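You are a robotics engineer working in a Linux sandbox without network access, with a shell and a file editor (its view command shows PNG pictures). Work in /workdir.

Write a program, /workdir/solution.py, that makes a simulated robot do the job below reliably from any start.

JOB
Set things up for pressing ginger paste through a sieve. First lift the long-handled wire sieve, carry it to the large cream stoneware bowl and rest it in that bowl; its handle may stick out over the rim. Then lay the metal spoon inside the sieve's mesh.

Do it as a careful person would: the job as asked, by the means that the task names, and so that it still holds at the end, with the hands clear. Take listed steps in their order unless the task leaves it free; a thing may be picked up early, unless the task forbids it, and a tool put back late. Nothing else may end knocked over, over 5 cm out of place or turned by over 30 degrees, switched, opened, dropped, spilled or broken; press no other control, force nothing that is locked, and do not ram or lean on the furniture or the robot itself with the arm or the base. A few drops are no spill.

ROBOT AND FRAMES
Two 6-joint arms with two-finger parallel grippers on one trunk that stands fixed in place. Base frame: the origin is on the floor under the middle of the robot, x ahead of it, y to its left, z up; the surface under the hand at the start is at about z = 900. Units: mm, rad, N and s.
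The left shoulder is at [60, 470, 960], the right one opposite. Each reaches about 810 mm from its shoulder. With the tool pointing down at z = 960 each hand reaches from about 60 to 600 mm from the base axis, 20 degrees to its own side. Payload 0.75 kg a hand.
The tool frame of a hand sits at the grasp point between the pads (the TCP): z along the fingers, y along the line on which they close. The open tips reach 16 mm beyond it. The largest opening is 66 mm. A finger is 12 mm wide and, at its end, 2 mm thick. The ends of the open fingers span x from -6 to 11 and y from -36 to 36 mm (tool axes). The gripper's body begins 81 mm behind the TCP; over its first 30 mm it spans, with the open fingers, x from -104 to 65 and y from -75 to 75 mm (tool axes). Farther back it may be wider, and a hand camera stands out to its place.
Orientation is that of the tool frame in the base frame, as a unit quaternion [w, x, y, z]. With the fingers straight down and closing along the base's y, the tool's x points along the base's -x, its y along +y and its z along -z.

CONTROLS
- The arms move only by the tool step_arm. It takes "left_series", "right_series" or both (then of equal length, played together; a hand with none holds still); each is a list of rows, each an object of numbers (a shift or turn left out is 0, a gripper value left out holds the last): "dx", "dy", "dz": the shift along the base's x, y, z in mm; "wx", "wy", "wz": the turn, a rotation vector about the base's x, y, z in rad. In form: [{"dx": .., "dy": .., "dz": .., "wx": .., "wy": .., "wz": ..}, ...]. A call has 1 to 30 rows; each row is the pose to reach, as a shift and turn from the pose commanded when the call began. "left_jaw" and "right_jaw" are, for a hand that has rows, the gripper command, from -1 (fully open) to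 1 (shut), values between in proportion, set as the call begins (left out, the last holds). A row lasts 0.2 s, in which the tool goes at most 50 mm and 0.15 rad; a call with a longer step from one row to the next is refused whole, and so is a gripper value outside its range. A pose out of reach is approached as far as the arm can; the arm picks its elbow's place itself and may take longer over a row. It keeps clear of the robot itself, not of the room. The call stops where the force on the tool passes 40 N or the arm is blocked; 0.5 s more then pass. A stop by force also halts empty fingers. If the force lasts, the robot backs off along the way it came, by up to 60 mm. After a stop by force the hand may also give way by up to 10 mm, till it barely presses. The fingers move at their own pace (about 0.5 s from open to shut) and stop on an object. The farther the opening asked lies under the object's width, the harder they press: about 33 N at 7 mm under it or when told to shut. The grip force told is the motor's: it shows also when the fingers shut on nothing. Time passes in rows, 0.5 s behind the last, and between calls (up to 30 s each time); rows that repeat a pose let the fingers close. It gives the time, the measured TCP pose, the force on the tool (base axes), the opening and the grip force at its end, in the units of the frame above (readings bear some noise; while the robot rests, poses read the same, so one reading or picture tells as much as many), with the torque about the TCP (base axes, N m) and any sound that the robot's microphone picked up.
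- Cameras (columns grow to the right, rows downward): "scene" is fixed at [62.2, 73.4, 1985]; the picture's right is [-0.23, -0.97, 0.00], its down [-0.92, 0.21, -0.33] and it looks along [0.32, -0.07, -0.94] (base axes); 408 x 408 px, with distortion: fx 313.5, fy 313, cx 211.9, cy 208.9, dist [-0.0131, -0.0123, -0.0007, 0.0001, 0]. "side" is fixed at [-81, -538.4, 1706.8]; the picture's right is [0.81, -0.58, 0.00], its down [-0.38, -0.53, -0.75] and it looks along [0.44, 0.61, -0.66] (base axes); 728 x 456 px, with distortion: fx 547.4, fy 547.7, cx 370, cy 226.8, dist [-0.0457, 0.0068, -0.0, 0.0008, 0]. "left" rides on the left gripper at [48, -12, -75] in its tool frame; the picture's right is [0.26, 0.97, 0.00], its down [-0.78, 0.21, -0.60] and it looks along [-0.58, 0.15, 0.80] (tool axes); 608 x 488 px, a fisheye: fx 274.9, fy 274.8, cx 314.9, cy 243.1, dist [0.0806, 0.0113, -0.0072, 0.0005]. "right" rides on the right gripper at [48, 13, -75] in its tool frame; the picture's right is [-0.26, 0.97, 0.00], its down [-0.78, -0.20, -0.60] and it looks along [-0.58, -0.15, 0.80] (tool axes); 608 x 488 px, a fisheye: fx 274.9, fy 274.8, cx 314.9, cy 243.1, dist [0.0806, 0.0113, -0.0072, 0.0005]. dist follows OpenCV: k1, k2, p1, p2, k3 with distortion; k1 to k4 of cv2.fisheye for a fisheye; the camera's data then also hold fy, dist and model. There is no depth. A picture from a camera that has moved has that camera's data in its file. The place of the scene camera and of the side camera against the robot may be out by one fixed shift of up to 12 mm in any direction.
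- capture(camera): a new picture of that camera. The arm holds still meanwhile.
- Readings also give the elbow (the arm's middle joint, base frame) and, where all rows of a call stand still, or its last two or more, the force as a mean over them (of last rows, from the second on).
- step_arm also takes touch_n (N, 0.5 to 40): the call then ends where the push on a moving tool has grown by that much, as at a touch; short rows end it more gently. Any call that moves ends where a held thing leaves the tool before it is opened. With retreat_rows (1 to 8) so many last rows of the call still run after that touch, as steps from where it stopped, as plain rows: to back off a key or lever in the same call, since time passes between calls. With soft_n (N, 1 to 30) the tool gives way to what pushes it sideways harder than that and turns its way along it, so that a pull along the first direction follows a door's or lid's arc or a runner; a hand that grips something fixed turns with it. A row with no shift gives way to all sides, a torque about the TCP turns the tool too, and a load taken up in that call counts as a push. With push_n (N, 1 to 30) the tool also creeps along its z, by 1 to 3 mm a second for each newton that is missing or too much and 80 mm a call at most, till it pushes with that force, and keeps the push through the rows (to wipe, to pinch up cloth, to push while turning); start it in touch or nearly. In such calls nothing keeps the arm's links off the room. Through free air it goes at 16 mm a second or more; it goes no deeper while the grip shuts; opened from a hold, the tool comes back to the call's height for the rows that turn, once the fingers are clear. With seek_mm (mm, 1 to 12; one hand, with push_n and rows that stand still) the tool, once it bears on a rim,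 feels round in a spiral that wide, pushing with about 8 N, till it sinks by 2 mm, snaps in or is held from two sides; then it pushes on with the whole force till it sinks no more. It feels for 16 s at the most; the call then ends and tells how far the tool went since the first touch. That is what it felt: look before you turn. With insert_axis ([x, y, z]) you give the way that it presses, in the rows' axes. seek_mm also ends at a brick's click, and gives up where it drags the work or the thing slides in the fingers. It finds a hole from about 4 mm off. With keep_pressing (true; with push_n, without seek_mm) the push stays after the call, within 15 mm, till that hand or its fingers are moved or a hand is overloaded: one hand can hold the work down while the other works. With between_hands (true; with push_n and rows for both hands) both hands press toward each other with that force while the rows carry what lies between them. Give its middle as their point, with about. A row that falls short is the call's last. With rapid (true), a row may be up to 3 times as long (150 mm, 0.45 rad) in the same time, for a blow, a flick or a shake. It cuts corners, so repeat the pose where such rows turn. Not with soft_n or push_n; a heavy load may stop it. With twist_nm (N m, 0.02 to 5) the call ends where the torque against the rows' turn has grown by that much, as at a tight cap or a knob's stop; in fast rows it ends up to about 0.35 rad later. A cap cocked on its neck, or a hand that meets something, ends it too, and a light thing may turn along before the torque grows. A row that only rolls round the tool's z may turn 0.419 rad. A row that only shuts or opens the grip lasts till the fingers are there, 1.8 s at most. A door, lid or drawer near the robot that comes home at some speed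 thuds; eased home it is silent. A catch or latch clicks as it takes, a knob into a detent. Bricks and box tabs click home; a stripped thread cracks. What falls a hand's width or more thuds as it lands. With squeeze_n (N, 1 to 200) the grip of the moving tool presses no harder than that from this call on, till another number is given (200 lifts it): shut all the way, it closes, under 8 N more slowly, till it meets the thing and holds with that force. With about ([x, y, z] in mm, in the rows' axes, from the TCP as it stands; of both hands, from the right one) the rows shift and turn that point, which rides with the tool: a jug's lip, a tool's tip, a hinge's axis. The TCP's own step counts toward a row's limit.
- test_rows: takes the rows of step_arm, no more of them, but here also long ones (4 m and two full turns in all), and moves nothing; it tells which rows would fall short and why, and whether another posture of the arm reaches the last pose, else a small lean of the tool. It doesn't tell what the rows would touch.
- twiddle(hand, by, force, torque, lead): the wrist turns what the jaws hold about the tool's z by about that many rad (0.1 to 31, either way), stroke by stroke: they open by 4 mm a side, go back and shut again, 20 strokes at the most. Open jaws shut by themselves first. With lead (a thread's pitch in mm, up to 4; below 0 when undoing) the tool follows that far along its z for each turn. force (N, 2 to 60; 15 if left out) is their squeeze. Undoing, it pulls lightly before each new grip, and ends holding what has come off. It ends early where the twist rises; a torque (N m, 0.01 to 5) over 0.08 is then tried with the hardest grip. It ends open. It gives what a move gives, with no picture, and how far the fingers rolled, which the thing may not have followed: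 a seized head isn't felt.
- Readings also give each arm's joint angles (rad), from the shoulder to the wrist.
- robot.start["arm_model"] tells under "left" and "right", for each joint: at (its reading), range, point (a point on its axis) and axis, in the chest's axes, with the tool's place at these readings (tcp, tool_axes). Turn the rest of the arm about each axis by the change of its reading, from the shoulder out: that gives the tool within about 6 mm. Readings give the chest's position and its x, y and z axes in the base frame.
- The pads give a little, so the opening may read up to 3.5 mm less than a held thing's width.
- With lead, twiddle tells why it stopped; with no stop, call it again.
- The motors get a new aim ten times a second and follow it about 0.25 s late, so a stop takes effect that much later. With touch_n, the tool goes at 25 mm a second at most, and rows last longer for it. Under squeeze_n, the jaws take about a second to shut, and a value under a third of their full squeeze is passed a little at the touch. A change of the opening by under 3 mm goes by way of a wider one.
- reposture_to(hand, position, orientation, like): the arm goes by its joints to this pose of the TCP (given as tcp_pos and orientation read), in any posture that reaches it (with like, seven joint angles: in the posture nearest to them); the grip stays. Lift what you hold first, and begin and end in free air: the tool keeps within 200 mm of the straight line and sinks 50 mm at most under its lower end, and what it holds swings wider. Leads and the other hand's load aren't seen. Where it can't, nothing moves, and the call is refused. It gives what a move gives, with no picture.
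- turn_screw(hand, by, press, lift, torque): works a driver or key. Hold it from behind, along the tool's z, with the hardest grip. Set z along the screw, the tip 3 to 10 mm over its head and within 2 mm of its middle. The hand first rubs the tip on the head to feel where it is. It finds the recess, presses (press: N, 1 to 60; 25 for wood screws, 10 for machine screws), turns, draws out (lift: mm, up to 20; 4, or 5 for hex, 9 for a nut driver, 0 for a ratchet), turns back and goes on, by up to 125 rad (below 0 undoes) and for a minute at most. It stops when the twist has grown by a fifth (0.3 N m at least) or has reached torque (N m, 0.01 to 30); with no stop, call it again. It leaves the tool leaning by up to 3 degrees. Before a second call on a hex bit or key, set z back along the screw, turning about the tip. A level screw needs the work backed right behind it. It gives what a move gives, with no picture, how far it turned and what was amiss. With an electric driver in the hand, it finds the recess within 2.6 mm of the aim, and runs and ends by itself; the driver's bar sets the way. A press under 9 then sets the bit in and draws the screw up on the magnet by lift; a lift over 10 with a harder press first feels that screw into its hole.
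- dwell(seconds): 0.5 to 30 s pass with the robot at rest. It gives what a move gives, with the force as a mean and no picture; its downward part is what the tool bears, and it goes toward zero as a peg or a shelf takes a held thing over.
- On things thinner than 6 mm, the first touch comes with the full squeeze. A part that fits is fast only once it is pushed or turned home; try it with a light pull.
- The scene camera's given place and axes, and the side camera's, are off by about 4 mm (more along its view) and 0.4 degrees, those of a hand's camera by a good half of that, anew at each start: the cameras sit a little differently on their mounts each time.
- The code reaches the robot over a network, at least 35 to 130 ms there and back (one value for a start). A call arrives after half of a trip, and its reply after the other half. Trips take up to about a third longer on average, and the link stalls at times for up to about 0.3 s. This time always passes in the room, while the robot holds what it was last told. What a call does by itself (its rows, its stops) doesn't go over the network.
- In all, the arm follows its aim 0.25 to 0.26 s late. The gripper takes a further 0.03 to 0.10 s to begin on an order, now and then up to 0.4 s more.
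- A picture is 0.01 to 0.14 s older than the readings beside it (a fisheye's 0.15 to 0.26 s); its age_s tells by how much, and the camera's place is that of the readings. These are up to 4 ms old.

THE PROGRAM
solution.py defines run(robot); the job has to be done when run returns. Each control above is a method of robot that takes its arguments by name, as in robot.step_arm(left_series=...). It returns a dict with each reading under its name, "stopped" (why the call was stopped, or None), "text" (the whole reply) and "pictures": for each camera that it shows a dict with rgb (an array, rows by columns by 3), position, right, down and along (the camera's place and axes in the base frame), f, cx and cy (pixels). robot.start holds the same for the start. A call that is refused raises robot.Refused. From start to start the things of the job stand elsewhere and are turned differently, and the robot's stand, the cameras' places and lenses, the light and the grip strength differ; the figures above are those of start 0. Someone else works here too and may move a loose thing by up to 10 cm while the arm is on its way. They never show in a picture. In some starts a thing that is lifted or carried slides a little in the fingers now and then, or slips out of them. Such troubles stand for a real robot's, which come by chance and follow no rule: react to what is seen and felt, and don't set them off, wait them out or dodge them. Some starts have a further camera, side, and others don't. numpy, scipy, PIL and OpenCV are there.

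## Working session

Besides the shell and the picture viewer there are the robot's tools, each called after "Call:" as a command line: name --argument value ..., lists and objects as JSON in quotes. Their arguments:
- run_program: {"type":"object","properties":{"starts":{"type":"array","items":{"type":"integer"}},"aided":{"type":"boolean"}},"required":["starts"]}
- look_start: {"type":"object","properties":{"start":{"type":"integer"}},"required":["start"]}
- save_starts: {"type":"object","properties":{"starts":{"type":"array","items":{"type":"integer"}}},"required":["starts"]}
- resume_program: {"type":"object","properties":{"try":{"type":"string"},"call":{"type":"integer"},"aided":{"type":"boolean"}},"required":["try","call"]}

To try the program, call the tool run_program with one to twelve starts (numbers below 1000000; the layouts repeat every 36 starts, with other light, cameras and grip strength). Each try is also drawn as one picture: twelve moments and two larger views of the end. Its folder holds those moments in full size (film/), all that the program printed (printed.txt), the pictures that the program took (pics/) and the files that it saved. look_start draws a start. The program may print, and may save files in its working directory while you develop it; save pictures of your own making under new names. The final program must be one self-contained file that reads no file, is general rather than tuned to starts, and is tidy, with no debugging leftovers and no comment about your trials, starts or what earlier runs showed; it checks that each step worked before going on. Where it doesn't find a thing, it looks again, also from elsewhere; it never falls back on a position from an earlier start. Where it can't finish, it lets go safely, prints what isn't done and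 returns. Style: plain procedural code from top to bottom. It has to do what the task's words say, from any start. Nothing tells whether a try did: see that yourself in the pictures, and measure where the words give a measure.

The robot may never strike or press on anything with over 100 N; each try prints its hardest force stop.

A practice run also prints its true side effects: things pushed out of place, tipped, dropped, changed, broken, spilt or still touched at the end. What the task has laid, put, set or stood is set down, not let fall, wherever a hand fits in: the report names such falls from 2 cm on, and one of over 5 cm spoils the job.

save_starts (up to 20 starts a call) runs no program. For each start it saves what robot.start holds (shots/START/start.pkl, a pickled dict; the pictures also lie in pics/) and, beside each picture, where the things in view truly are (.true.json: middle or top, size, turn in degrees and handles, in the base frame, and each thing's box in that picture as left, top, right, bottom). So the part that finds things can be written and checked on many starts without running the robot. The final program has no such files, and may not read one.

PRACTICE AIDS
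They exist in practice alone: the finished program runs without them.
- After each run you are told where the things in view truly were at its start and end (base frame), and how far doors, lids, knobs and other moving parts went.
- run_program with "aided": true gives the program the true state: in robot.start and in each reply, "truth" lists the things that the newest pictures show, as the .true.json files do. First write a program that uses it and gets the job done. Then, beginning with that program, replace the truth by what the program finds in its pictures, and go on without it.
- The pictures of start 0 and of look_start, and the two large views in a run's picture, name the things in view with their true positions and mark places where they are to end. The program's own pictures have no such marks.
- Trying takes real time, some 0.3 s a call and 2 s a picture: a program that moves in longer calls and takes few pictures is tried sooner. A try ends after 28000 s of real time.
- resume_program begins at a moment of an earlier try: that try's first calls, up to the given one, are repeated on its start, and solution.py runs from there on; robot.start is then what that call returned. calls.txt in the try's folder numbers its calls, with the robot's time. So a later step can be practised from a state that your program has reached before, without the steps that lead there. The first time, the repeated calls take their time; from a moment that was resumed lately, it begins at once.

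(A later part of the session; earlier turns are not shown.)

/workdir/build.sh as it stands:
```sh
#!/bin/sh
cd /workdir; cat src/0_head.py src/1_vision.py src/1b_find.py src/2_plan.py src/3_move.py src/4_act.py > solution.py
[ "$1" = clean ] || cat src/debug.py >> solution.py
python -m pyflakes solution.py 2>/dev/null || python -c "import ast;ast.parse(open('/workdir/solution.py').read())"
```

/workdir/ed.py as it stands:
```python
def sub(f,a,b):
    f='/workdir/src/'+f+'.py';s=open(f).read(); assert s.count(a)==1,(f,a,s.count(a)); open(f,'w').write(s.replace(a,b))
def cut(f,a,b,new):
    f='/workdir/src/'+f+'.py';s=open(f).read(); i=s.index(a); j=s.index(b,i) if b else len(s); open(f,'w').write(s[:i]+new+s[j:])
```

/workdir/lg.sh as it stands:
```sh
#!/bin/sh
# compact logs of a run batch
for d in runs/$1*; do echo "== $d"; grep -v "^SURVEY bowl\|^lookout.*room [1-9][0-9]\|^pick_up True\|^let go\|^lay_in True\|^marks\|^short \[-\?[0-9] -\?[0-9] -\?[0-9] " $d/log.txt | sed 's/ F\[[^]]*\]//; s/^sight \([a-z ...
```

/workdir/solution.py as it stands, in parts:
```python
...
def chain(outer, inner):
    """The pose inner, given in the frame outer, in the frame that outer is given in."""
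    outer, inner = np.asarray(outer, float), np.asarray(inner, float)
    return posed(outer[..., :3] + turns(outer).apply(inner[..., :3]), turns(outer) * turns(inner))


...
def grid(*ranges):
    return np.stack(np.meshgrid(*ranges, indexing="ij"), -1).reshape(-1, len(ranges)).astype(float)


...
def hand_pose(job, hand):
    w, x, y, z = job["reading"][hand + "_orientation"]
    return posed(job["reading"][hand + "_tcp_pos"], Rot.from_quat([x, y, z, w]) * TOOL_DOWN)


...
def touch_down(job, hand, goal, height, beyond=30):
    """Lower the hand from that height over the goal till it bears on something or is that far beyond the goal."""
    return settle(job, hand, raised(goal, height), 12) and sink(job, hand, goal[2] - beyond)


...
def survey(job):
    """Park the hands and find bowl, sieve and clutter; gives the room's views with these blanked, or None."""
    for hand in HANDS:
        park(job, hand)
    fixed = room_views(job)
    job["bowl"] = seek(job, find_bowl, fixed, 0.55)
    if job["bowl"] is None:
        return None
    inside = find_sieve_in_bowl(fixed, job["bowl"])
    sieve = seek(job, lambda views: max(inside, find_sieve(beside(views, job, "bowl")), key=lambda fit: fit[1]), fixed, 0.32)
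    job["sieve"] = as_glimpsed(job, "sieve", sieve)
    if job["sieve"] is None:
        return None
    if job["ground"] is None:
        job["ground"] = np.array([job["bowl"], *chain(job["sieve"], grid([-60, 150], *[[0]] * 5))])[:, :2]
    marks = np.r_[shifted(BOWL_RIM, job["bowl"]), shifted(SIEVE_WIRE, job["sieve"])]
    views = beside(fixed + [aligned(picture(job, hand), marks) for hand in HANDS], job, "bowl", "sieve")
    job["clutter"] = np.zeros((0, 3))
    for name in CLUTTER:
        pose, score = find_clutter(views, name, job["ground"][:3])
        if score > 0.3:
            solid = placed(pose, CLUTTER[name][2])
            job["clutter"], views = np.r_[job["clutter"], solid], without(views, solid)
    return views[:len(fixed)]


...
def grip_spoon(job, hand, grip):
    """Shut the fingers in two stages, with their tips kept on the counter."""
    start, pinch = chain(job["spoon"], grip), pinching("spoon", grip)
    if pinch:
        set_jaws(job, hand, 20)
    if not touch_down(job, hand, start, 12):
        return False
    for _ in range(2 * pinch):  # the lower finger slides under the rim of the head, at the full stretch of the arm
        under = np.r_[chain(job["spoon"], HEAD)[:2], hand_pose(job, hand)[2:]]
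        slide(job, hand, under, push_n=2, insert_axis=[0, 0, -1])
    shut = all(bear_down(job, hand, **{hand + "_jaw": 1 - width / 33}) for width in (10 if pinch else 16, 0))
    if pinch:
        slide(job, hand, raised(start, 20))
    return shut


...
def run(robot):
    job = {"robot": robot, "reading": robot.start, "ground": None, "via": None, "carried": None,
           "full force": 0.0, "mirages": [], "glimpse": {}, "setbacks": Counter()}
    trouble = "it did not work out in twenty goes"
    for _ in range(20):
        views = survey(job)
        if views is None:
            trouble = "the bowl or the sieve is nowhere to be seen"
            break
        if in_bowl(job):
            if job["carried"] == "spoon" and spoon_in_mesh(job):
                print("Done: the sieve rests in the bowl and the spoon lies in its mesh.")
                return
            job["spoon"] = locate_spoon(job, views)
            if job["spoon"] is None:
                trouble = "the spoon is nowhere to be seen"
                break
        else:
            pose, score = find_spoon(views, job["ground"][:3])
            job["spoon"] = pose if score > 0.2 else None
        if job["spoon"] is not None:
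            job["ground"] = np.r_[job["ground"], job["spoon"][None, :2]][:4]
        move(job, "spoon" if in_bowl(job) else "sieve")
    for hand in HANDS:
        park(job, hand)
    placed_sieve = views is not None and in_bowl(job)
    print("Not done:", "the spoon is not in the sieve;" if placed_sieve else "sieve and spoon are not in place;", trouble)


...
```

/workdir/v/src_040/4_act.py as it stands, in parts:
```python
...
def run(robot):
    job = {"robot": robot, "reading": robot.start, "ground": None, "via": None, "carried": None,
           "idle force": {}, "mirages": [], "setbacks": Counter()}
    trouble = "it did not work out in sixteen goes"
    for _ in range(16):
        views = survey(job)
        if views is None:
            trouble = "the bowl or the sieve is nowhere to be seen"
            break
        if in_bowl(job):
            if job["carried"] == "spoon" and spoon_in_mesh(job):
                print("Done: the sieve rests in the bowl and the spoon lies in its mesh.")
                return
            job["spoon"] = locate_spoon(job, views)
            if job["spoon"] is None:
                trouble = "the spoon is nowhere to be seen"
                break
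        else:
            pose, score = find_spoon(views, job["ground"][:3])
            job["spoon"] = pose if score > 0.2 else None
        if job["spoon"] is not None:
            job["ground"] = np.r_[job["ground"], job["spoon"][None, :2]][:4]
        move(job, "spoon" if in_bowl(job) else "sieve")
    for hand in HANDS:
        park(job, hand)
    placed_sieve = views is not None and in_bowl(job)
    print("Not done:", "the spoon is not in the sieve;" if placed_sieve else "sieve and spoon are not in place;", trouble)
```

```bash
cd /workdir; ./lg.sh 068 | head -100
```

```text
== runs/068_start123
SURVEY spoon 0.62 [11 -7 -2 -0]
PLAN spoon cost 78.9 right [72 29 21 176 -0 52] via [470 28 900 -140 0 0]
  see spoon 0.43 err [-7 -10 -3 2 3 1] pic 7
  see spoon 0.46 err [-13 5 -2 1 1 -1] pic 12
  see spoon 0.46 err [-11 6 -3 0 0 -4] pic 17
touch True t223 r [559 40 915 -31 0 53] w19.4 g0 dz -6
slid True t226 r [579 58 915 -31 0 53] w19.4 g0 spoon [650 33 900 152 -2 17]
slid True t228 r [580 60 915 -32 0 53] w19.3 g0 spoon [651 34 900 151 -2 17]
shut t232 r [580 60 914 -31 1 53] w3.1 g33
slid True t235 r [554 39 910 -31 -0 51] w3.1 g32 spoon [630 22 910 154 -9 11]
touch True t250 r [414 -31 912 36 0 52] w1.4 g33 dz -8
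slid True t256 r [423 -47 917 36 -1 52] w24.3 g0 spoon [457 35 900 -141 -2 17]
SURVEY spoon 0.26 [-154 -132 -124 2]
PLAN spoon cost 3.0 left [-12 0 16 180 24 0] via None
rest cost 1.4 [345 95 986 39 -44 0] hand [347 96 1005 -141 68 0]
  see sieve 0.52 err [-5 -10 14 0 5 -2] pic 58
  see spoon 0.27 err [-159 -130 -0 54 12 -12] pic 62
SURVEY spoon 0.24 [-154 -132 -124 2]
PLAN spoon cost 4.7 left [-12 0 16 180 24 0] via None
rest cost 1.3 [344 98 986 37 -44 0] hand [346 99 1005 -143 68 0]
  see sieve 0.55 err [-5 -8 14 -0 4 2] pic 74
  see spoon 0.27 err [-160 -125 -2 53 5 -9] pic 77
SURVEY spoon 0.27 [-163 117 -123 2] | spoon 0.27 [-163 117 -123 2]
PLAN spoon cost 68.1 left [0 0 16 -40 48 -14] via None
rest cost 0.8 [344 98 986 37 -44 0] hand [353 104 997 37 4 0]
  see sieve 0.40 err [-13 4 -8 -1 4 -0] pic 90
  see spoon 0.33 err [159 127 -0 -123 3 -17] pic 94
route room -2 top 1152
SURVEY spoon 0.23 [-157 -168 43 2] | spoon 0.26 [-162 116 -125 2]
PLAN spoon cost 70.2 left [0 0 16 -40 48 -14] via None
rest cost 0.8 [344 98 986 37 -44 0] hand [353 104 997 37 4 -0]
  see sieve 0.41 err [-13 3 -8 -1 4 -1] pic 106
  see spoon 0.34 err [163 122 -1 -121 3 -19] pic 111
route room -1 top 1152
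SURVEY spoon 0.26 [-155 -116 -123 2] | spoon 0.26 [-162 110 -123 2]
PLAN spoon cost 71.7 left [0 0 16 -30 52 -14] via None
rest cost 0.9 [344 98 986 37 -44 0] hand [353 104 997 37 8 0]
  see sieve 0.41 err [-13 6 -10 1 5 -1] pic 123
  see spoon 0.32 err [160 143 0 44 3 -16] pic 126
short [-1 2 11 1 -1 -2] of [218 122 1180 49 27 -6]
SURVEY spoon 0.26 [-162 116 -125 2] | spoon 0.26 [-162 116 -125 2]
PLAN spoon cost 74.4 left [0 0 16 -40 48 -14] via None
rest cost 0.8 [344 98 986 37 -44 0] hand [353 104 997 37 4 0]
  see sieve 0.42 err [-12 2 -5 -1 5 -1] pic 138
  see spoon 0.32 err [161 116 0 -121 1 -17] pic 143
route room -1 top 1152
SURVEY spoon 0.25 [-162 110 -123 2] | spoon 0.25 [-162 109 -123 2]
PLAN spoon cost 76.8 left [0 0 16 -30 52 -14] via None
rest cost 0.9 [344 98 986 37 -44 0] hand [353 104 997 37 8 0]
  see sieve 0.41 err [-13 5 -10 1 5 -1] pic 155
  see spoon 0.33 err [160 141 0 44 3 -15] pic 158
short [-1 4 12 1 -1 -2] of [218 121 1180 49 26 -6]
SURVEY spoon 0.27 [-162 116 -124 2] | spoon 0.20 | spoon 0.13 | spoon 0.13 | spoon 0.26 [169 94 31 2] | spoon 0.24 [-1 74 44 2]
PLAN spoon cost 12.0 left [20 0 16 0 32 0] via None
rest cost 0.5 [337 112 985 13 -42 0] hand [362 117 983 13 -10 0]
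  see sieve 0.34 err [-13 2 -7 -0 4 -1] pic 178
  see spoon 0.18 err [-19 42 0 -132 -5 -19] pic 181
SURVEY spoon 0.23 [-157 -168 43 2] | spoon 0.20 | spoon 0.13 | spoon 0.11 | spoon 0.24 [-2 78 44 2] | spoon 0.24 [-2 78 44 2]
PLAN spoon cost 13.5 left [0 0 16 0 16 0] via None
rest cost 0.5 [344 98 986 37 -44 0] hand [353 105 997 37 -28 0]
  see sieve 0.36 err [-13 1 -3 -1 4 -0] pic 201
  see spoon 0.15 err [-26 40 0 -135 -3 -21] pic 205
SURVEY spoon 0.23 [-154 -108 -124 2] | spoon 0.20 | spoon 0.13 | spoon 0.12 | spoon 0.24 [-2 78 43 2] | spoon 0.23 [-1 -13 42 2]
PLAN spoon cost 14.7 left [10 0 16 0 32 0] via None
rest cost 0.5 [344 98 986 37 -44 0] hand [358 109 990 37 -12 -0]
  see sieve 0.37 err [-14 2 -5 -0 4 -1] pic 225
  see spoon 0.25 err [-22 13 -0 -133 7 -16] pic 230
SURVEY spoon 0.24 [-155 -157 40 2] | spoon 0.20 | spoon 0.13 | spoon 0.11 | spoon 0.21 [-3 61 44 2] | spoon 0.22 [157 3 -119 2]
PLAN spoon cost 42.8 left [89 8 21 122 -0 42] via [303 26 900 125 0 0]
  see spoon 0.35 err [177 -23 -0 -120 1 -21] pic 247
  see spoon 0.26 err [161 -39 -2 -121 7 -19] pic 251
  see spoon 0.22 err [-162 31 -3 -115 1 -13] pic 254
SURVEY spoon 0.26 [-162 116 -125 2] | spoon 0.19 | spoon 0.12 | spoon 0.12 | spoon 0.25 [-3 57 44 2] | spoon 0.25 [159 -13 -120 2]
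PLAN spoon cost 44.3 left [90 9 21 121 -0 44] via [297 25 900 110 0 0]
  see spoon 0.33 err [180 -33 -1 -121 1 -20] pic 272
  see spoon 0.23 err [162 -31 -1 -120 3 -21] pic 276
  see spoon 0.21 err [144 -21 1 -120 5 -24] pic 279
touch True t798 l [220 97 880 -139 0 45] w20.0 g0 dz -41
slid True t800 l [231 82 865 -139 -0 44] w20.0 g0 spoon [457 35 900 -141 -2 17]
slid True t802 l [231 76 853 -139 0 44] w20.0 g0 spoon [457 35 900 -141 -2 17]
shut t806 l [232 73 835 -140 1 44] w0.0 g26
slid True t808 l [221 105 928 -139 -0 43] w0.0 g26 spoon [457 35 900 -141 -2 17]
pick_up False t808 l [221 105 928 -139 -0 43] w0.0 g26
slid True t814 l [210 114 951 -139 -0 43] w22.0 g0 spoon [457 35 900 -141 -2 17]
short [-0 -0 11 0 1 2] of [210 115 1180 -139 -1 43]
SURVEY spoon 0.23 [-148 -102 -131 2] | spoon 0.18 | spoon 0.14 | spoon 0.10 | spoon 0.23 [-3 71 44 2] | spoon 0.23 [-2 -12 43 2]
PLAN spoon cost 19.3 left [10 0 16 0 16 0] via None
rest cost 0.5 [344 98 986 37 -44 0] hand [359 109 990 37 -28 -0]
  see sieve 0.37 err [-13 2 -4 -0 4 -0] pic 320
  see spoon 0.18 err [-125 -29 -1 -173 19 -18] pic 324
SURVEY spoon 0.30 [-154 -115 -123 2] | spoon 0.17 | spoon 0.14 | spoon 0.12 | spoon 0.23 [-1 78 44 2] | spoon 0.26 [159 -12 -120 2]
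PLAN spoon cost 50.1 left [90 9 21 121 0 44] via [302 27 900 126 0 0]
  see spoon 0.33 err [178 -36 -0 -122 0 -20] pic 341
  see spoon 0.23 err [162 -32 -1 -120 3 -21] pic 345
  see spoon 0.23 err [141 -14 5 -117 6 -16] pic 348
touch True t943 l [211 106 880 -139 0 44] w20.0 g0 dz -41
slid True t946 l [222 86 865 -139 -0 44] w20.0 g0 spoon [457 35 900 -141 -2 17]
slid True t948 l [224 82 853 -140 -0 43] w20.0 g0 spoon [457 35 900 -141 -2 17]
shut t952 l [224 78 836 -140 0 44] w0.0 g26
```

```bash
cd /workdir
cat > e_tmp.py <<'EOF'
from ed import *
sub('4_act','''        job["ground"] = np.array([job["bowl"], *chain(job["sieve"], grid([-60, 150], *[[0]] * 5))])[:, :2]
''','''        ground = np.array([job["bowl"], *chain(job["sieve"], grid([-60, 150], *[[0]] * 5))])[:, :2]
        job["ground"] = np.maximum(ground, [min(job["bowl"][0], job["sieve"][0]) - 5, -np.inf])
''')
sub('4_act','''    if not touch_down(job, hand, start, 12):
        return False
    for _ in range(2 * pinch)''','''    if not touch_down(job, hand, start, 12) or hand_pose(job, hand)[2] < start[2] - 28:
        return False
    for _ in range(2 * pinch)''')
sub('4_act','for _ in range(20):','for _ in range(16):')
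sub('4_act','in twenty goes','in sixteen goes')
EOF
python e_tmp.py; ./build.sh clean; awk 'length>125' solution.py; wc -l solution.py; rm -rf v/src_069; cp -r src v/src_069; cp solution.py v/sol_clean_069.py; OMP_NUM_THREADS=1 timeout 100 python t_plan2.py "[3,35]"; grep -h -c "^PLAN" runs/05[1289]*/log.txt | sort -n | tail -5 | tr '\n' ' '
```

```text
1214 solution.py
 3 D=871 8.8s
   sieve 4.5 right s116 y180 t22 r0 room 33 -> VIA [ 459.   53. -165.]
   sieve 0.8 left s116 y180 t22 room 38 -> rest [125.  31.   0.] hand [1044.  -55.   12.    0.] room 38
   spoon 2.0 left s0 y-10 t48 room 28 -> rest [  0. -28.   0.] hand [1000.  -55.    3.    0.] room 28
35 D=806 9.0s
   sieve 4.6 right s116 y180 t22 r0 room 33 -> VIA [ 415.   -6. -172.]
   sieve 0.8 left s116 y180 t22 room 38 -> rest [125.  31.   0.] hand [1044.  -55.   12.    0.] room 38
   spoon 2.1 left s0 y0 t40 room 28 -> rest [  0. -20.   0.] hand [998. -55.   3.   0.] room 37
9 9 20 20 20 
```

Call:
run_program --starts '[4033,4036,4039,4042,4045,4048,4051,4054,4057,4060,4063,4066]'

```text
start 4033: the program ran to its end; ended at 204 s after 105 calls; force stops 0; side effects: none; picture: runs/069_start4033/film.png
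truly, at the start (base frame, mm): sieve middle [350.0, -230.0, 946.0], turned -90.0 degrees; stoneware mixing bowl middle [400.0, 70.0, 962.0], turned -90.0 degrees; spoon middle [579.0, -81.0, 909.0], turned -94.0 degrees; yellow citrus reamer middle [524.0, -337.0, 1030.0], turned -90.0 degrees; batter tub lid middle [423.0, -535.0, 1105.0], turned -90.0 degrees; juicer cup middle [516.0, -336.0, 961.0], turned -90.0 degrees; batter tub middle [423.0, -535.0, 1003.0], turned -90.0 degrees; gold jar lid middle [644.0, -253.0, 1022.0], turned -70.0 degrees; hand soap pump middle [675.0, -186.0, 1091.0], slid to -0.0 (shut 0.0, open 12.0); ginger paste jar middle [644.0, -253.0, 962.0], turned -70.0 degrees
truly, at the end (base frame, mm): sieve middle [320.0, 30.0, 991.0], turned -152.0 degrees; stoneware mixing bowl middle [400.0, 70.0, 962.0], turned -90.0 degrees; spoon middle [370.0, 96.0, 973.0], turned -101.0 degrees; batter tub lid middle [423.0, -535.0, 1105.0], turned -90.0 degrees; batter tub middle [423.0, -535.0, 1003.0], turned -90.0 degrees; yellow citrus reamer middle [524.0, -337.0, 1030.0], turned -90.0 degrees; spare tub lid middle [577.0, -709.0, 1107.0], turned -90.0 degrees; juicer cup middle [516.0, -336.0, 961.0], turned -90.0 degrees
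truly, parts that move: hand soap pump slides from 0 (shut) to 12 (open) mm: -0 at the start, -0 to -0 on the way, -0 at the end; front lid clip turns from 0 (shut) to 110 (open) degrees: 0 at the start, 0 to 0 on the way, 0 at the end; back lid clip turns from 0 (shut) to 110 (open) degrees: 0 at the start, 0 to 0 on the way, 0 at the end
Done: the sieve rests in the bowl and the spoon lies in its mesh.

start 4036: the program ran to its end; ended at 187 s after 100 calls; force stops 0; side effects: none; picture: runs/069_start4036/film.png
truly, at the start (base frame, mm): sieve middle [350.0, -230.0, 946.0], turned -90.0 degrees; stoneware mixing bowl middle [367.0, 115.0, 962.0], turned 172.0 degrees; spoon middle [515.0, -140.0, 909.0], turned -74.0 degrees; yellow citrus reamer middle [524.0, -337.0, 1030.0], turned -90.0 degrees; batter tub lid middle [423.0, -535.0, 1105.0], turned -90.0 degrees; juicer cup middle [516.0, -337.0, 961.0], turned -90.0 degrees; batter tub middle [423.0, -535.0, 1003.0], turned -90.0 degrees; gold jar lid middle [644.0, -253.0, 1022.0], turned -70.0 degrees; hand soap pump middle [675.0, -186.0, 1091.0], slid to -0.0 (shut 0.0, open 12.0)
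truly, at the end (base frame, mm): sieve middle [293.0, 64.0, 991.0], turned -147.0 degrees; stoneware mixing bowl middle [367.0, 115.0, 962.0], turned 172.0 degrees; spoon middle [341.0, 144.0, 970.0], turned -85.0 degrees; batter tub lid middle [423.0, -535.0, 1105.0], turned -90.0 degrees; batter tub middle [423.0, -535.0, 1003.0], turned -90.0 degrees; yellow citrus reamer middle [524.0, -337.0, 1030.0], turned -90.0 degrees; spare tub lid middle [577.0, -709.0, 1107.0], turned -90.0 degrees; juicer cup middle [516.0, -337.0, 961.0], turned -90.0 degrees
truly, parts that move: hand soap pump slides from 0 (shut) to 12 (open) mm: -0 at the start, -0 to -0 on the way, -0 at the end; front lid clip turns from 0 (shut) to 110 (open) degrees: 0 at the start, 0 to 0 on the way, 0 at the end; left lid clip turns from 0 (shut) to 110 (open) degrees: 0 at the start, 0 to 0 on the way, 0 at the end
Done: the sieve rests in the bowl and the spoon lies in its mesh.

start 4039: the program ran to its end; ended at 348 s after 166 calls; force stops 0; side effects: none; picture: runs/069_start4039/film.png
truly, at the start (base frame, mm): sieve middle [350.0, -230.0, 946.0], turned -90.0 degrees; stoneware mixing bowl middle [360.0, 114.0, 962.0], turned -86.0 degrees; spoon middle [585.0, -90.0, 909.0], turned -75.0 degrees; yellow citrus reamer middle [524.0, -337.0, 1030.0], turned -90.0 degrees; batter tub lid middle [423.0, -535.0, 1105.0], turned -90.0 degrees; juicer cup middle [516.0, -337.0, 961.0], turned -90.0 degrees; gold jar lid middle [644.0, -253.0, 1022.0], turned -70.0 degrees; hand soap pump middle [675.0, -186.0, 1091.0], slid to -0.0 (shut 0.0, open 12.0); batter tub middle [423.0, -535.0, 1003.0], turned -90.0 degrees; ginger paste jar middle [644.0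, -253.0, 962.0], turned -70.0 degrees
truly, at the end (base frame, mm): sieve middle [278.0, 76.0, 990.0], turned -151.0 degrees; stoneware mixing bowl middle [360.0, 114.0, 962.0], turned -87.0 degrees; spoon middle [305.0, 86.0, 985.0], turned 29.0 degrees; batter tub lid middle [423.0, -535.0, 1105.0], turned -90.0 degrees; batter tub middle [423.0, -535.0, 1003.0], turned -90.0 degrees; yellow citrus reamer middle [524.0, -337.0, 1030.0], turned -90.0 degrees; spare tub lid middle [577.0, -709.0, 1107.0], turned -90.0 degrees; juicer cup middle [516.0, -337.0, 961.0], turned -90.0 degrees; spare tub middle [577.0, -712.0, 1004.0], turned -90.0 degrees
truly, parts that move: hand soap pump slides from 0 (shut) to 12 (open) mm: -0 at the start, -0 to -0 on the way, -0 at the end; front lid clip turns from 0 (shut) to 110 (open) degrees: 0 at the start, 0 to 0 on the way, 0 at the end; left lid clip turns from 0 (shut) to 110 (open) degrees: 0 at the start, 0 to 0 on the way, 0 at the end
Done: the sieve rests in the bowl and the spoon lies in its mesh.

start 4042: the program ran to its end; ended at 288 s after 148 calls; force stops 0; side effects: sieve was let fall 2 cm into its place; picture: runs/069_start4042/film.png
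truly, at the start (base frame, mm): sieve middle [350.0, -130.0, 946.0], turned -90.0 degrees; stoneware mixing bowl middle [400.0, 170.0, 962.0], turned -90.0 degrees; spoon middle [509.0, -68.0, 909.0], turned 110.0 degrees; batter tub lid middle [423.0, -435.0, 1105.0], turned -90.0 degrees; batter tub middle [423.0, -435.0, 1003.0], turned -90.0 degrees; spare tub lid middle [577.0, -609.0, 1107.0], turned -90.0 degrees; spare tub middle [577.0, -612.0, 1004.0], turned -90.0 degrees; yellow citrus reamer middle [524.0, -237.0, 1030.0], turned -90.0 degrees; juicer cup middle [516.0, -236.0, 961.0], turned -90.0 degrees; steel milk jug middle [619.0, -286.0, 947.0], turned -150.0 degrees
truly, at the end (base frame, mm): sieve middle [337.0, 105.0, 990.0], turned -136.0 degrees; stoneware mixing bowl middle [400.0, 170.0, 962.0], turned -89.0 degrees; spoon middle [359.0, 127.0, 985.0], turned 44.0 degrees; batter tub lid middle [423.0, -435.0, 1105.0], turned -90.0 degrees; batter tub middle [423.0, -435.0, 1003.0], turned -90.0 degrees; spare tub lid middle [577.0, -609.0, 1107.0], turned -90.0 degrees; spare tub middle [577.0, -612.0, 1004.0], turned -90.0 degrees; yellow citrus reamer middle [524.0, -237.0, 1030.0], turned -90.0 degrees
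truly, parts that move: hand soap pump slides from 0 (shut) to 12 (open) mm: -0 at the start, -0 to -0 on the way, -0 at the end; front lid clip turns from 0 (shut) to 110 (open) degrees: 0 at the start, 0 to 0 on the way, 0 at the end
Done: the sieve rests in the bowl and the spoon lies in its mesh.

start 4045: the program ran to its end; ended at 205 s after 108 calls; force stops 0; side effects: none; picture: runs/069_start4045/film.png
truly, at the start (base frame, mm): sieve middle [350.0, -230.0, 946.0], turned -90.0 degrees; stoneware mixing bowl middle [360.0, 117.0, 962.0], turned -177.0 degrees; spoon middle [493.0, -162.0, 909.0], turned 101.0 degrees; yellow citrus reamer middle [524.0, -337.0, 1030.0], turned -90.0 degrees; batter tub lid middle [423.0, -535.0, 1105.0], turned -90.0 degrees; juicer cup middle [516.0, -336.0, 961.0], turned -90.0 degrees; batter tub middle [423.0, -535.0, 1003.0], turned -90.0 degrees; gold jar lid middle [644.0, -253.0, 1022.0], turned -70.0 degrees; hand soap pump middle [675.0, -186.0, 1091.0], slid to -0.0 (shut 0.0, open 12.0)
truly, at the end (base frame, mm): sieve middle [287.0, 55.0, 991.0], turned -154.0 degrees; stoneware mixing bowl middle [356.0, 110.0, 962.0], turned -173.0 degrees; spoon middle [352.0, 134.0, 964.0], turned -79.0 degrees; batter tub lid middle [423.0, -535.0, 1105.0], turned -90.0 degrees; batter tub middle [423.0, -535.0, 1003.0], turned -90.0 degrees; yellow citrus reamer middle [524.0, -337.0, 1030.0], turned -90.0 degrees; spare tub lid middle [577.0, -709.0, 1107.0], turned -90.0 degrees; juicer cup middle [516.0, -336.0, 961.0], turned -90.0 degrees
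truly, parts that move: hand soap pump slides from 0 (shut) to 12 (open) mm: -0 at the start, -0 to -0 on the way, -0 at the end; front lid clip turns from 0 (shut) to 110 (open) degrees: 0 at the start, 0 to 0 on the way, 0 at the end; left lid clip turns from 0 (shut) to 110 (open) degrees: 0 at the start, 0 to 0 on the way, 0 at the end
Done: the sieve rests in the bowl and the spoon lies in its mesh.

start 4048: the program ran to its end; ended at 189 s after 100 calls; force stops 0; side effects: none; picture: runs/069_start4048/film.png
truly, at the start (base frame, mm): sieve middle [350.0, -230.0, 946.0], turned -90.0 degrees; stoneware mixing bowl middle [400.0, 70.0, 962.0], turned -90.0 degrees; spoon middle [561.0, -98.0, 909.0], turned 90.0 degrees; yellow citrus reamer middle [524.0, -337.0, 1030.0], turned -90.0 degrees; batter tub lid middle [423.0, -535.0, 1105.0], turned -90.0 degrees; juicer cup middle [516.0, -336.0, 961.0], turned -90.0 degrees; batter tub middle [423.0, -535.0, 1003.0], turned -90.0 degrees; gold jar lid middle [644.0, -253.0, 1022.0], turned -70.0 degrees; hand soap pump middle [675.0, -186.0, 1091.0], slid to -0.0 (shut 0.0, open 12.0); ginger paste jar middle [644.0, -253.0, 962.0], turned -70.0 degrees
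truly, at the end (base frame, mm): sieve middle [320.0, 29.0, 990.0], turned -154.0 degrees; stoneware mixing bowl middle [400.0, 70.0, 962.0], turned -90.0 degrees; spoon middle [383.0, 18.0, 979.0], turned 92.0 degrees; batter tub lid middle [423.0, -535.0, 1105.0], turned -90.0 degrees; batter tub middle [423.0, -535.0, 1003.0], turned -90.0 degrees; yellow citrus reamer middle [524.0, -337.0, 1030.0], turned -90.0 degrees; spare tub lid middle [577.0, -709.0, 1107.0], turned -90.0 degrees; juicer cup middle [516.0, -336.0, 961.0], turned -90.0 degrees
truly, parts that move: hand soap pump slides from 0 (shut) to 12 (open) mm: -0 at the start, -0 to -0 on the way, -0 at the end; front lid clip turns from 0 (shut) to 110 (open) degrees: 0 at the start, 0 to 0 on the way, 0 at the end; left lid clip turns from 0 (shut) to 110 (open) degrees: 0 at the start, 0 to 0 on the way, 0 at the end
Done: the sieve rests in the bowl and the spoon lies in its mesh.

start 4051: the program ran to its end; ended at 438 s after 226 calls; force stops 0; side effects: none; picture: runs/069_start4051/film.png
truly, at the start (base frame, mm): sieve middle [350.0, -130.0, 946.0], turned -90.0 degrees; stoneware mixing bowl middle [362.0, 195.0, 962.0], turned 90.0 degrees; spoon middle [567.0, 47.0, 909.0], turned -90.0 degrees; batter tub lid middle [423.0, -435.0, 1105.0], turned -90.0 degrees; batter tub middle [423.0, -435.0, 1003.0], turned -90.0 degrees; spare tub lid middle [577.0, -609.0, 1107.0], turned -90.0 degrees; spare tub middle [577.0, -612.0, 1004.0], turned -90.0 degrees; yellow citrus reamer middle [524.0, -237.0, 1030.0], turned -90.0 degrees; juicer cup middle [516.0, -236.0, 961.0], turned -90.0 degrees; steel milk jug middle [619.0, -286.0, 947.0], turned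 -150.0 degrees
truly, at the end (base frame, mm): sieve middle [304.0, 268.0, 990.0], turned 128.0 degrees; stoneware mixing bowl middle [360.0, 197.0, 962.0], turned 94.0 degrees; spoon middle [338.0, 243.0, 983.0], turned -80.0 degrees; batter tub lid middle [423.0, -435.0, 1105.0], turned -90.0 degrees; batter tub middle [423.0, -435.0, 1003.0], turned -90.0 degrees; spare tub lid middle [577.0, -609.0, 1107.0], turned -90.0 degrees; spare tub middle [577.0, -612.0, 1004.0], turned -90.0 degrees; yellow citrus reamer middle [524.0, -237.0, 1030.0], turned -90.0 degrees; juicer cup middle [516.0, -236.0, 961.0], turned -90.0 degrees
truly, parts that move: hand soap pump slides from 0 (shut) to 12 (open) mm: -0 at the start, -0 to -0 on the way, -0 at the end; front lid clip turns from 0 (shut) to 110 (open) degrees: 0 at the start, 0 to 0 on the way, 0 at the end; left lid clip turns from 0 (shut) to 110 (open) degrees: 0 at the start, 0 to 0 on the way, 0 at the end
Done: the sieve rests in the bowl and the spoon lies in its mesh.

start 4054: the program ran to its end; ended at 1027 s after 487 calls; force stops 1, the hardest at 40 N; side effects: none; picture: runs/069_start4054/film.png
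truly, at the start (base frame, mm): sieve middle [350.0, -130.0, 946.0], turned -90.0 degrees; stoneware mixing bowl middle [400.0, 170.0, 962.0], turned -90.0 degrees; spoon middle [641.0, 9.0, 909.0], turned 163.0 degrees; batter tub lid middle [423.0, -435.0, 1105.0], turned -90.0 degrees; batter tub middle [423.0, -435.0, 1003.0], turned -90.0 degrees; spare tub lid middle [577.0, -609.0, 1107.0], turned -90.0 degrees; spare tub middle [577.0, -612.0, 1004.0], turned -90.0 degrees; yellow citrus reamer middle [524.0, -237.0, 1030.0], turned -90.0 degrees; juicer cup middle [516.0, -236.0, 961.0], turned -90.0 degrees; steel milk jug middle [619.0, -286.0, 947.0], turned -150.0 degrees
truly, at the end (base frame, mm): sieve middle [331.0, 302.0, 990.0], turned 123.0 degrees; stoneware mixing bowl middle [378.0, 225.0, 962.0], turned -93.0 degrees; spoon middle [365.0, 279.0, 984.0], turned -94.0 degrees; batter tub lid middle [423.0, -435.0, 1105.0], turned -90.0 degrees; batter tub middle [423.0, -435.0, 1003.0], turned -90.0 degrees; spare tub lid middle [577.0, -609.0, 1107.0], turned -90.0 degrees; spare tub middle [577.0, -612.0, 1004.0], turned -90.0 degrees; yellow citrus reamer middle [524.0, -237.0, 1030.0], turned -90.0 degrees
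truly, parts that move: hand soap pump slides from 0 (shut) to 12 (open) mm: -0 at the start, -0 to -0 on the way, -0 at the end; front lid clip turns from 0 (shut) to 110 (open) degrees: 0 at the start, 0 to 0 on the way, 0 at the end; left lid clip turns from 0 (shut) to 110 (open) degrees: 0 at the start, 0 to 0 on the way, 0 at the end; right lid clip turns from 0 (shut) to 110 (open) degrees: 0 at the start, 0 to 0 on the way, 0 at the end; back lid clip turns from 0 (shut) to 110 (open) degrees: 0 at the start, 0 to 0 on the way, 0 at the end
Done: the sieve rests in the bowl and the spoon lies in its mesh.

start 4057: the program ran to its end; ended at 211 s after 112 calls; force stops 0; side effects: none; picture: runs/069_start4057/film.png
truly, at the start (base frame, mm): sieve middle [350.0, -230.0, 946.0], turned -90.0 degrees; stoneware mixing bowl middle [375.0, 95.0, 962.0], turned -93.0 degrees; spoon middle [530.0, -130.0, 909.0], turned 0.0 degrees; yellow citrus reamer middle [524.0, -337.0, 1030.0], turned -90.0 degrees; juicer cup middle [516.0, -337.0, 961.0], turned -90.0 degrees; batter tub lid middle [423.0, -535.0, 1105.0], turned -90.0 degrees; hand soap pump middle [675.0, -186.0, 1091.0], slid to -0.0 (shut 0.0, open 12.0); gold jar lid middle [644.0, -253.0, 1022.0], turned -70.0 degrees; batter tub middle [423.0, -535.0, 1003.0], turned -90.0 degrees; ginger paste jar middle [644.0, -253.0, 962.0], turned -70.0 degrees
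truly, at the end (base frame, mm): sieve middle [293.0, 62.0, 991.0], turned -154.0 degrees; stoneware mixing bowl middle [375.0, 96.0, 962.0], turned -95.0 degrees; spoon middle [347.0, 59.0, 980.0], turned 71.0 degrees; batter tub lid middle [423.0, -535.0, 1105.0], turned -90.0 degrees; batter tub middle [423.0, -535.0, 1003.0], turned -90.0 degrees; yellow citrus reamer middle [524.0, -337.0, 1030.0], turned -90.0 degrees; spare tub lid middle [577.0, -709.0, 1107.0], turned -90.0 degrees; juicer cup middle [516.0, -337.0, 961.0], turned -90.0 degrees
truly, parts that move: hand soap pump slides from 0 (shut) to 12 (open) mm: -0 at the start, -0 to -0 on the way, -0 at the end; front lid clip turns from 0 (shut) to 110 (open) degrees: 0 at the start, 0 to 0 on the way, 0 at the end; left lid clip turns from 0 (shut) to 110 (open) degrees: 0 at the start, 0 to 0 on the way, 0 at the end
Done: the sieve rests in the bowl and the spoon lies in its mesh.

start 4060: the program ran to its end; ended at 505 s after 192 calls; force stops 0; side effects: spoon was dropped, not set down; spoon was let fall 18 cm into its place; picture: runs/069_start4060/film.png
truly, at the start (base frame, mm): sieve middle [400.0, -80.0, 946.0], turned -90.0 degrees; stoneware mixing bowl middle [450.0, 220.0, 962.0], turned -90.0 degrees; spoon middle [635.0, 99.0, 909.0], turned -87.0 degrees; batter tub lid middle [473.0, -385.0, 1105.0], turned -90.0 degrees; batter tub middle [473.0, -385.0, 1003.0], turned -90.0 degrees; spare tub lid middle [627.0, -559.0, 1107.0], turned -90.0 degrees; spare tub middle [627.0, -562.0, 1004.0], turned -90.0 degrees; yellow citrus reamer middle [574.0, -187.0, 1030.0], turned -90.0 degrees; juicer cup middle [566.0, -186.0, 961.0], turned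 -90.0 degrees
truly, at the end (base frame, mm): sieve middle [402.0, 298.0, 991.0], turned 122.0 degrees; stoneware mixing bowl middle [451.0, 222.0, 962.0], turned -93.0 degrees; spoon middle [610.0, 140.0, 909.0], turned -55.0 degrees; batter tub lid middle [473.0, -385.0, 1105.0], turned -90.0 degrees; batter tub middle [473.0, -385.0, 1003.0], turned -90.0 degrees; spare tub lid middle [627.0, -559.0, 1107.0], turned -90.0 degrees; spare tub middle [627.0, -562.0, 1004.0], turned -90.0 degrees
truly, parts that move: hand soap pump slides from 0 (shut) to 12 (open) mm: -0 at the start, -0 to -0 on the way, -0 at the end; front lid clip turns from 0 (shut) to 110 (open) degrees: 0 at the start, 0 to 0 on the way, 0 at the end; right lid clip turns from 0 (shut) to 110 (open) degrees: 0 at the start, 0 to 0 on the way, 0 at the end; left lid clip turns from 0 (shut) to 110 (open) degrees: 0 at the start, 0 to 0 on the way, 0 at the end
Not done: the spoon is not in the sieve; it did not work out in sixteen goes

start 4063: the program ran to its end; ended at 217 s after 108 calls; force stops 0; side effects: spoon was let fall 2 cm into its place; picture: runs/069_start4063/film.png
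truly, at the start (base frame, mm): sieve middle [350.0, -230.0, 946.0], turned -90.0 degrees; stoneware mixing bowl middle [400.0, 70.0, 962.0], turned -90.0 degrees; spoon middle [598.0, -80.0, 909.0], turned -84.0 degrees; yellow citrus reamer middle [524.0, -337.0, 1030.0], turned -90.0 degrees; juicer cup middle [516.0, -337.0, 961.0], turned -90.0 degrees; batter tub lid middle [423.0, -535.0, 1105.0], turned -90.0 degrees; hand soap pump middle [675.0, -186.0, 1091.0], slid to -0.0 (shut 0.0, open 12.0); gold jar lid middle [644.0, -253.0, 1022.0], turned -70.0 degrees; batter tub middle [423.0, -535.0, 1003.0], turned -90.0 degrees; ginger paste jar middle [644.0, -253.0, 962.0], turned -70.0 degrees
truly, at the end (base frame, mm): sieve middle [312.0, 36.0, 991.0], turned -158.0 degrees; stoneware mixing bowl middle [397.0, 68.0, 962.0], turned -85.0 degrees; spoon middle [381.0, 107.0, 972.0], turned -79.0 degrees; batter tub lid middle [423.0, -535.0, 1105.0], turned -90.0 degrees; batter tub middle [423.0, -535.0, 1003.0], turned -90.0 degrees; yellow citrus reamer middle [524.0, -337.0, 1030.0], turned -90.0 degrees; spare tub lid middle [577.0, -709.0, 1107.0], turned -90.0 degrees; juicer cup middle [516.0, -337.0, 961.0], turned -90.0 degrees
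truly, parts that move: hand soap pump slides from 0 (shut) to 12 (open) mm: -0 at the start, -0 to -0 on the way, -0 at the end; left lid clip turns from 0 (shut) to 110 (open) degrees: 0 at the start, 0 to 0 on the way, 0 at the end; front lid clip turns from 0 (shut) to 110 (open) degrees: 0 at the start, 0 to 0 on the way, 0 at the end; back lid clip turns from 0 (shut) to 110 (open) degrees: 0 at the start, 0 to 0 on the way, 0 at the end
Done: the sieve rests in the bowl and the spoon lies in its mesh.

start 4066: the program ran to its end; ended at 242 s after 123 calls; force stops 0; side effects: none; picture: runs/069_start4066/film.png
truly, at the start (base frame, mm): sieve middle [350.0, -230.0, 946.0], turned -90.0 degrees; stoneware mixing bowl middle [351.0, 88.0, 962.0], turned -90.0 degrees; spoon middle [528.0, -118.0, 909.0], turned -92.0 degrees; batter tub lid middle [423.0, -535.0, 1105.0], turned -90.0 degrees; yellow citrus reamer middle [524.0, -337.0, 1030.0], turned -90.0 degrees; juicer cup middle [516.0, -337.0, 961.0], turned -90.0 degrees; batter tub middle [423.0, -535.0, 1003.0], turned -90.0 degrees; gold jar lid middle [644.0, -253.0, 1022.0], turned -70.0 degrees; hand soap pump middle [675.0, -186.0, 1091.0], slid to -0.0 (shut 0.0, open 12.0); ginger paste jar middle [644.0, -253.0, 962.0], turned -70.0 degrees; steel milk jug middle [619.0, -386.0, 947.0], turned -150.0 degrees; front lid clip middle [738.0, -266.0, 1100.0], turned to 0.0 degrees (shut 0.0, open 110.0)
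truly, at the end (base frame, mm): sieve middle [269.0, 52.0, 990.0], turned -153.0 degrees; stoneware mixing bowl middle [351.0, 88.0, 962.0], turned -90.0 degrees; spoon middle [326.0, 121.0, 970.0], turned -83.0 degrees; batter tub lid middle [423.0, -535.0, 1105.0], turned -90.0 degrees; batter tub middle [423.0, -535.0, 1003.0], turned -90.0 degrees; yellow citrus reamer middle [524.0, -337.0, 1030.0], turned -90.0 degrees; spare tub lid middle [577.0, -709.0, 1107.0], turned -90.0 degrees; juicer cup middle [516.0, -337.0, 961.0], turned -90.0 degrees
truly, parts that move: hand soap pump slides from 0 (shut) to 12 (open) mm: -0 at the start, -0 to -0 on the way, -0 at the end; front lid clip turns from 0 (shut) to 110 (open) degrees: 0 at the start, 0 to 0 on the way, 0 at the end; left lid clip turns from 0 (shut) to 110 (open) degrees: 0 at the start, 0 to 0 on the way, 0 at the end
Done: the sieve rests in the bowl and the spoon lies in its mesh.
```

```bash
cd /workdir
cat ends.py; python ends.py 069 4; cat runs/069_start4060/calls.txt | sed -n '95,150p' | cut -c1-140; ls runs/069_start4060 runs/069_start4060/film
```

```text
import sys,glob,cv2,numpy as np
from lib0 import tile
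ims=[]
for d in sorted(glob.glob(f'runs/{sys.argv[1]}*')):
    f=[p for p in sorted(glob.glob(d+'/pics/*.png')) if p.endswith(('left.png','right.png'))][-1]
    im=cv2.imread(f)[0:400,100:500];im=cv2.resize(im,(280,280));cv2.putText(im,d[14:],(4,18),0,0.6,(0,255,255),2);ims.append(im)
cv2.imwrite('v/b.png',tile(ims,int(sys.argv[2])))
95 186.8 s step_arm
96 186.9 s capture
97 190.4 s step_arm
98 191.8 s step_arm
99 197.0 s step_arm
100 198.9 s step_arm
101 199.9 s step_arm
102 200.9 s step_arm
103 200.9 s capture
104 203.2 s step_arm
105 204.4 s step_arm
106 206.1 s step_arm
107 207.3 s step_arm
108 208.3 s step_arm
109 208.3 s capture
110 210.8 s step_arm
111 212.3 s step_arm
112 214.3 s step_arm
113 216.2 s step_arm
114 218.2 s step_arm
115 220.7 s step_arm
116 223.0 s step_arm
117 225.2 s step_arm
118 227.6 s step_arm
119 229.9 s step_arm
120 231.3 s step_arm
121 232.7 s step_arm
122 234.7 s step_arm
123 235.7 s step_arm
124 238.2 s step_arm
125 240.8 s step_arm
126 241.8 s step_arm
127 242.8 s step_arm
128 244.1 s step_arm
129 245.3 s step_arm
130 246.9 s step_arm
131 248.6 s step_arm
132 251.0 s step_arm
133 252.9 s step_arm
134 255.3 s step_arm
135 259.1 s step_arm
136 259.1 s capture
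137 259.2 s capture
138 261.4 s capture
139 261.7 s capture
140 280.6 s capture
141 280.7 s capture
142 282.9 s capture
143 283.2 s capture
144 305.4 s step_arm
145 306.3 s step_arm
146 306.4 s capture
147 310.5 s step_arm
148 313.2 s step_arm
149 313.3 s capture
150 313.4 s capture
runs/069_start4060:
calls.txt
film
film.png
pics
printed.txt
solution.py

runs/069_start4060/film:
00_0s.png
01_28s.png
02_55s.png
03_90s.png
04_110s.png
05_136s.png
06_184s.png
07_233s.png
08_281s.png
09_364s.png
10_444s.png
11_505s.png
```

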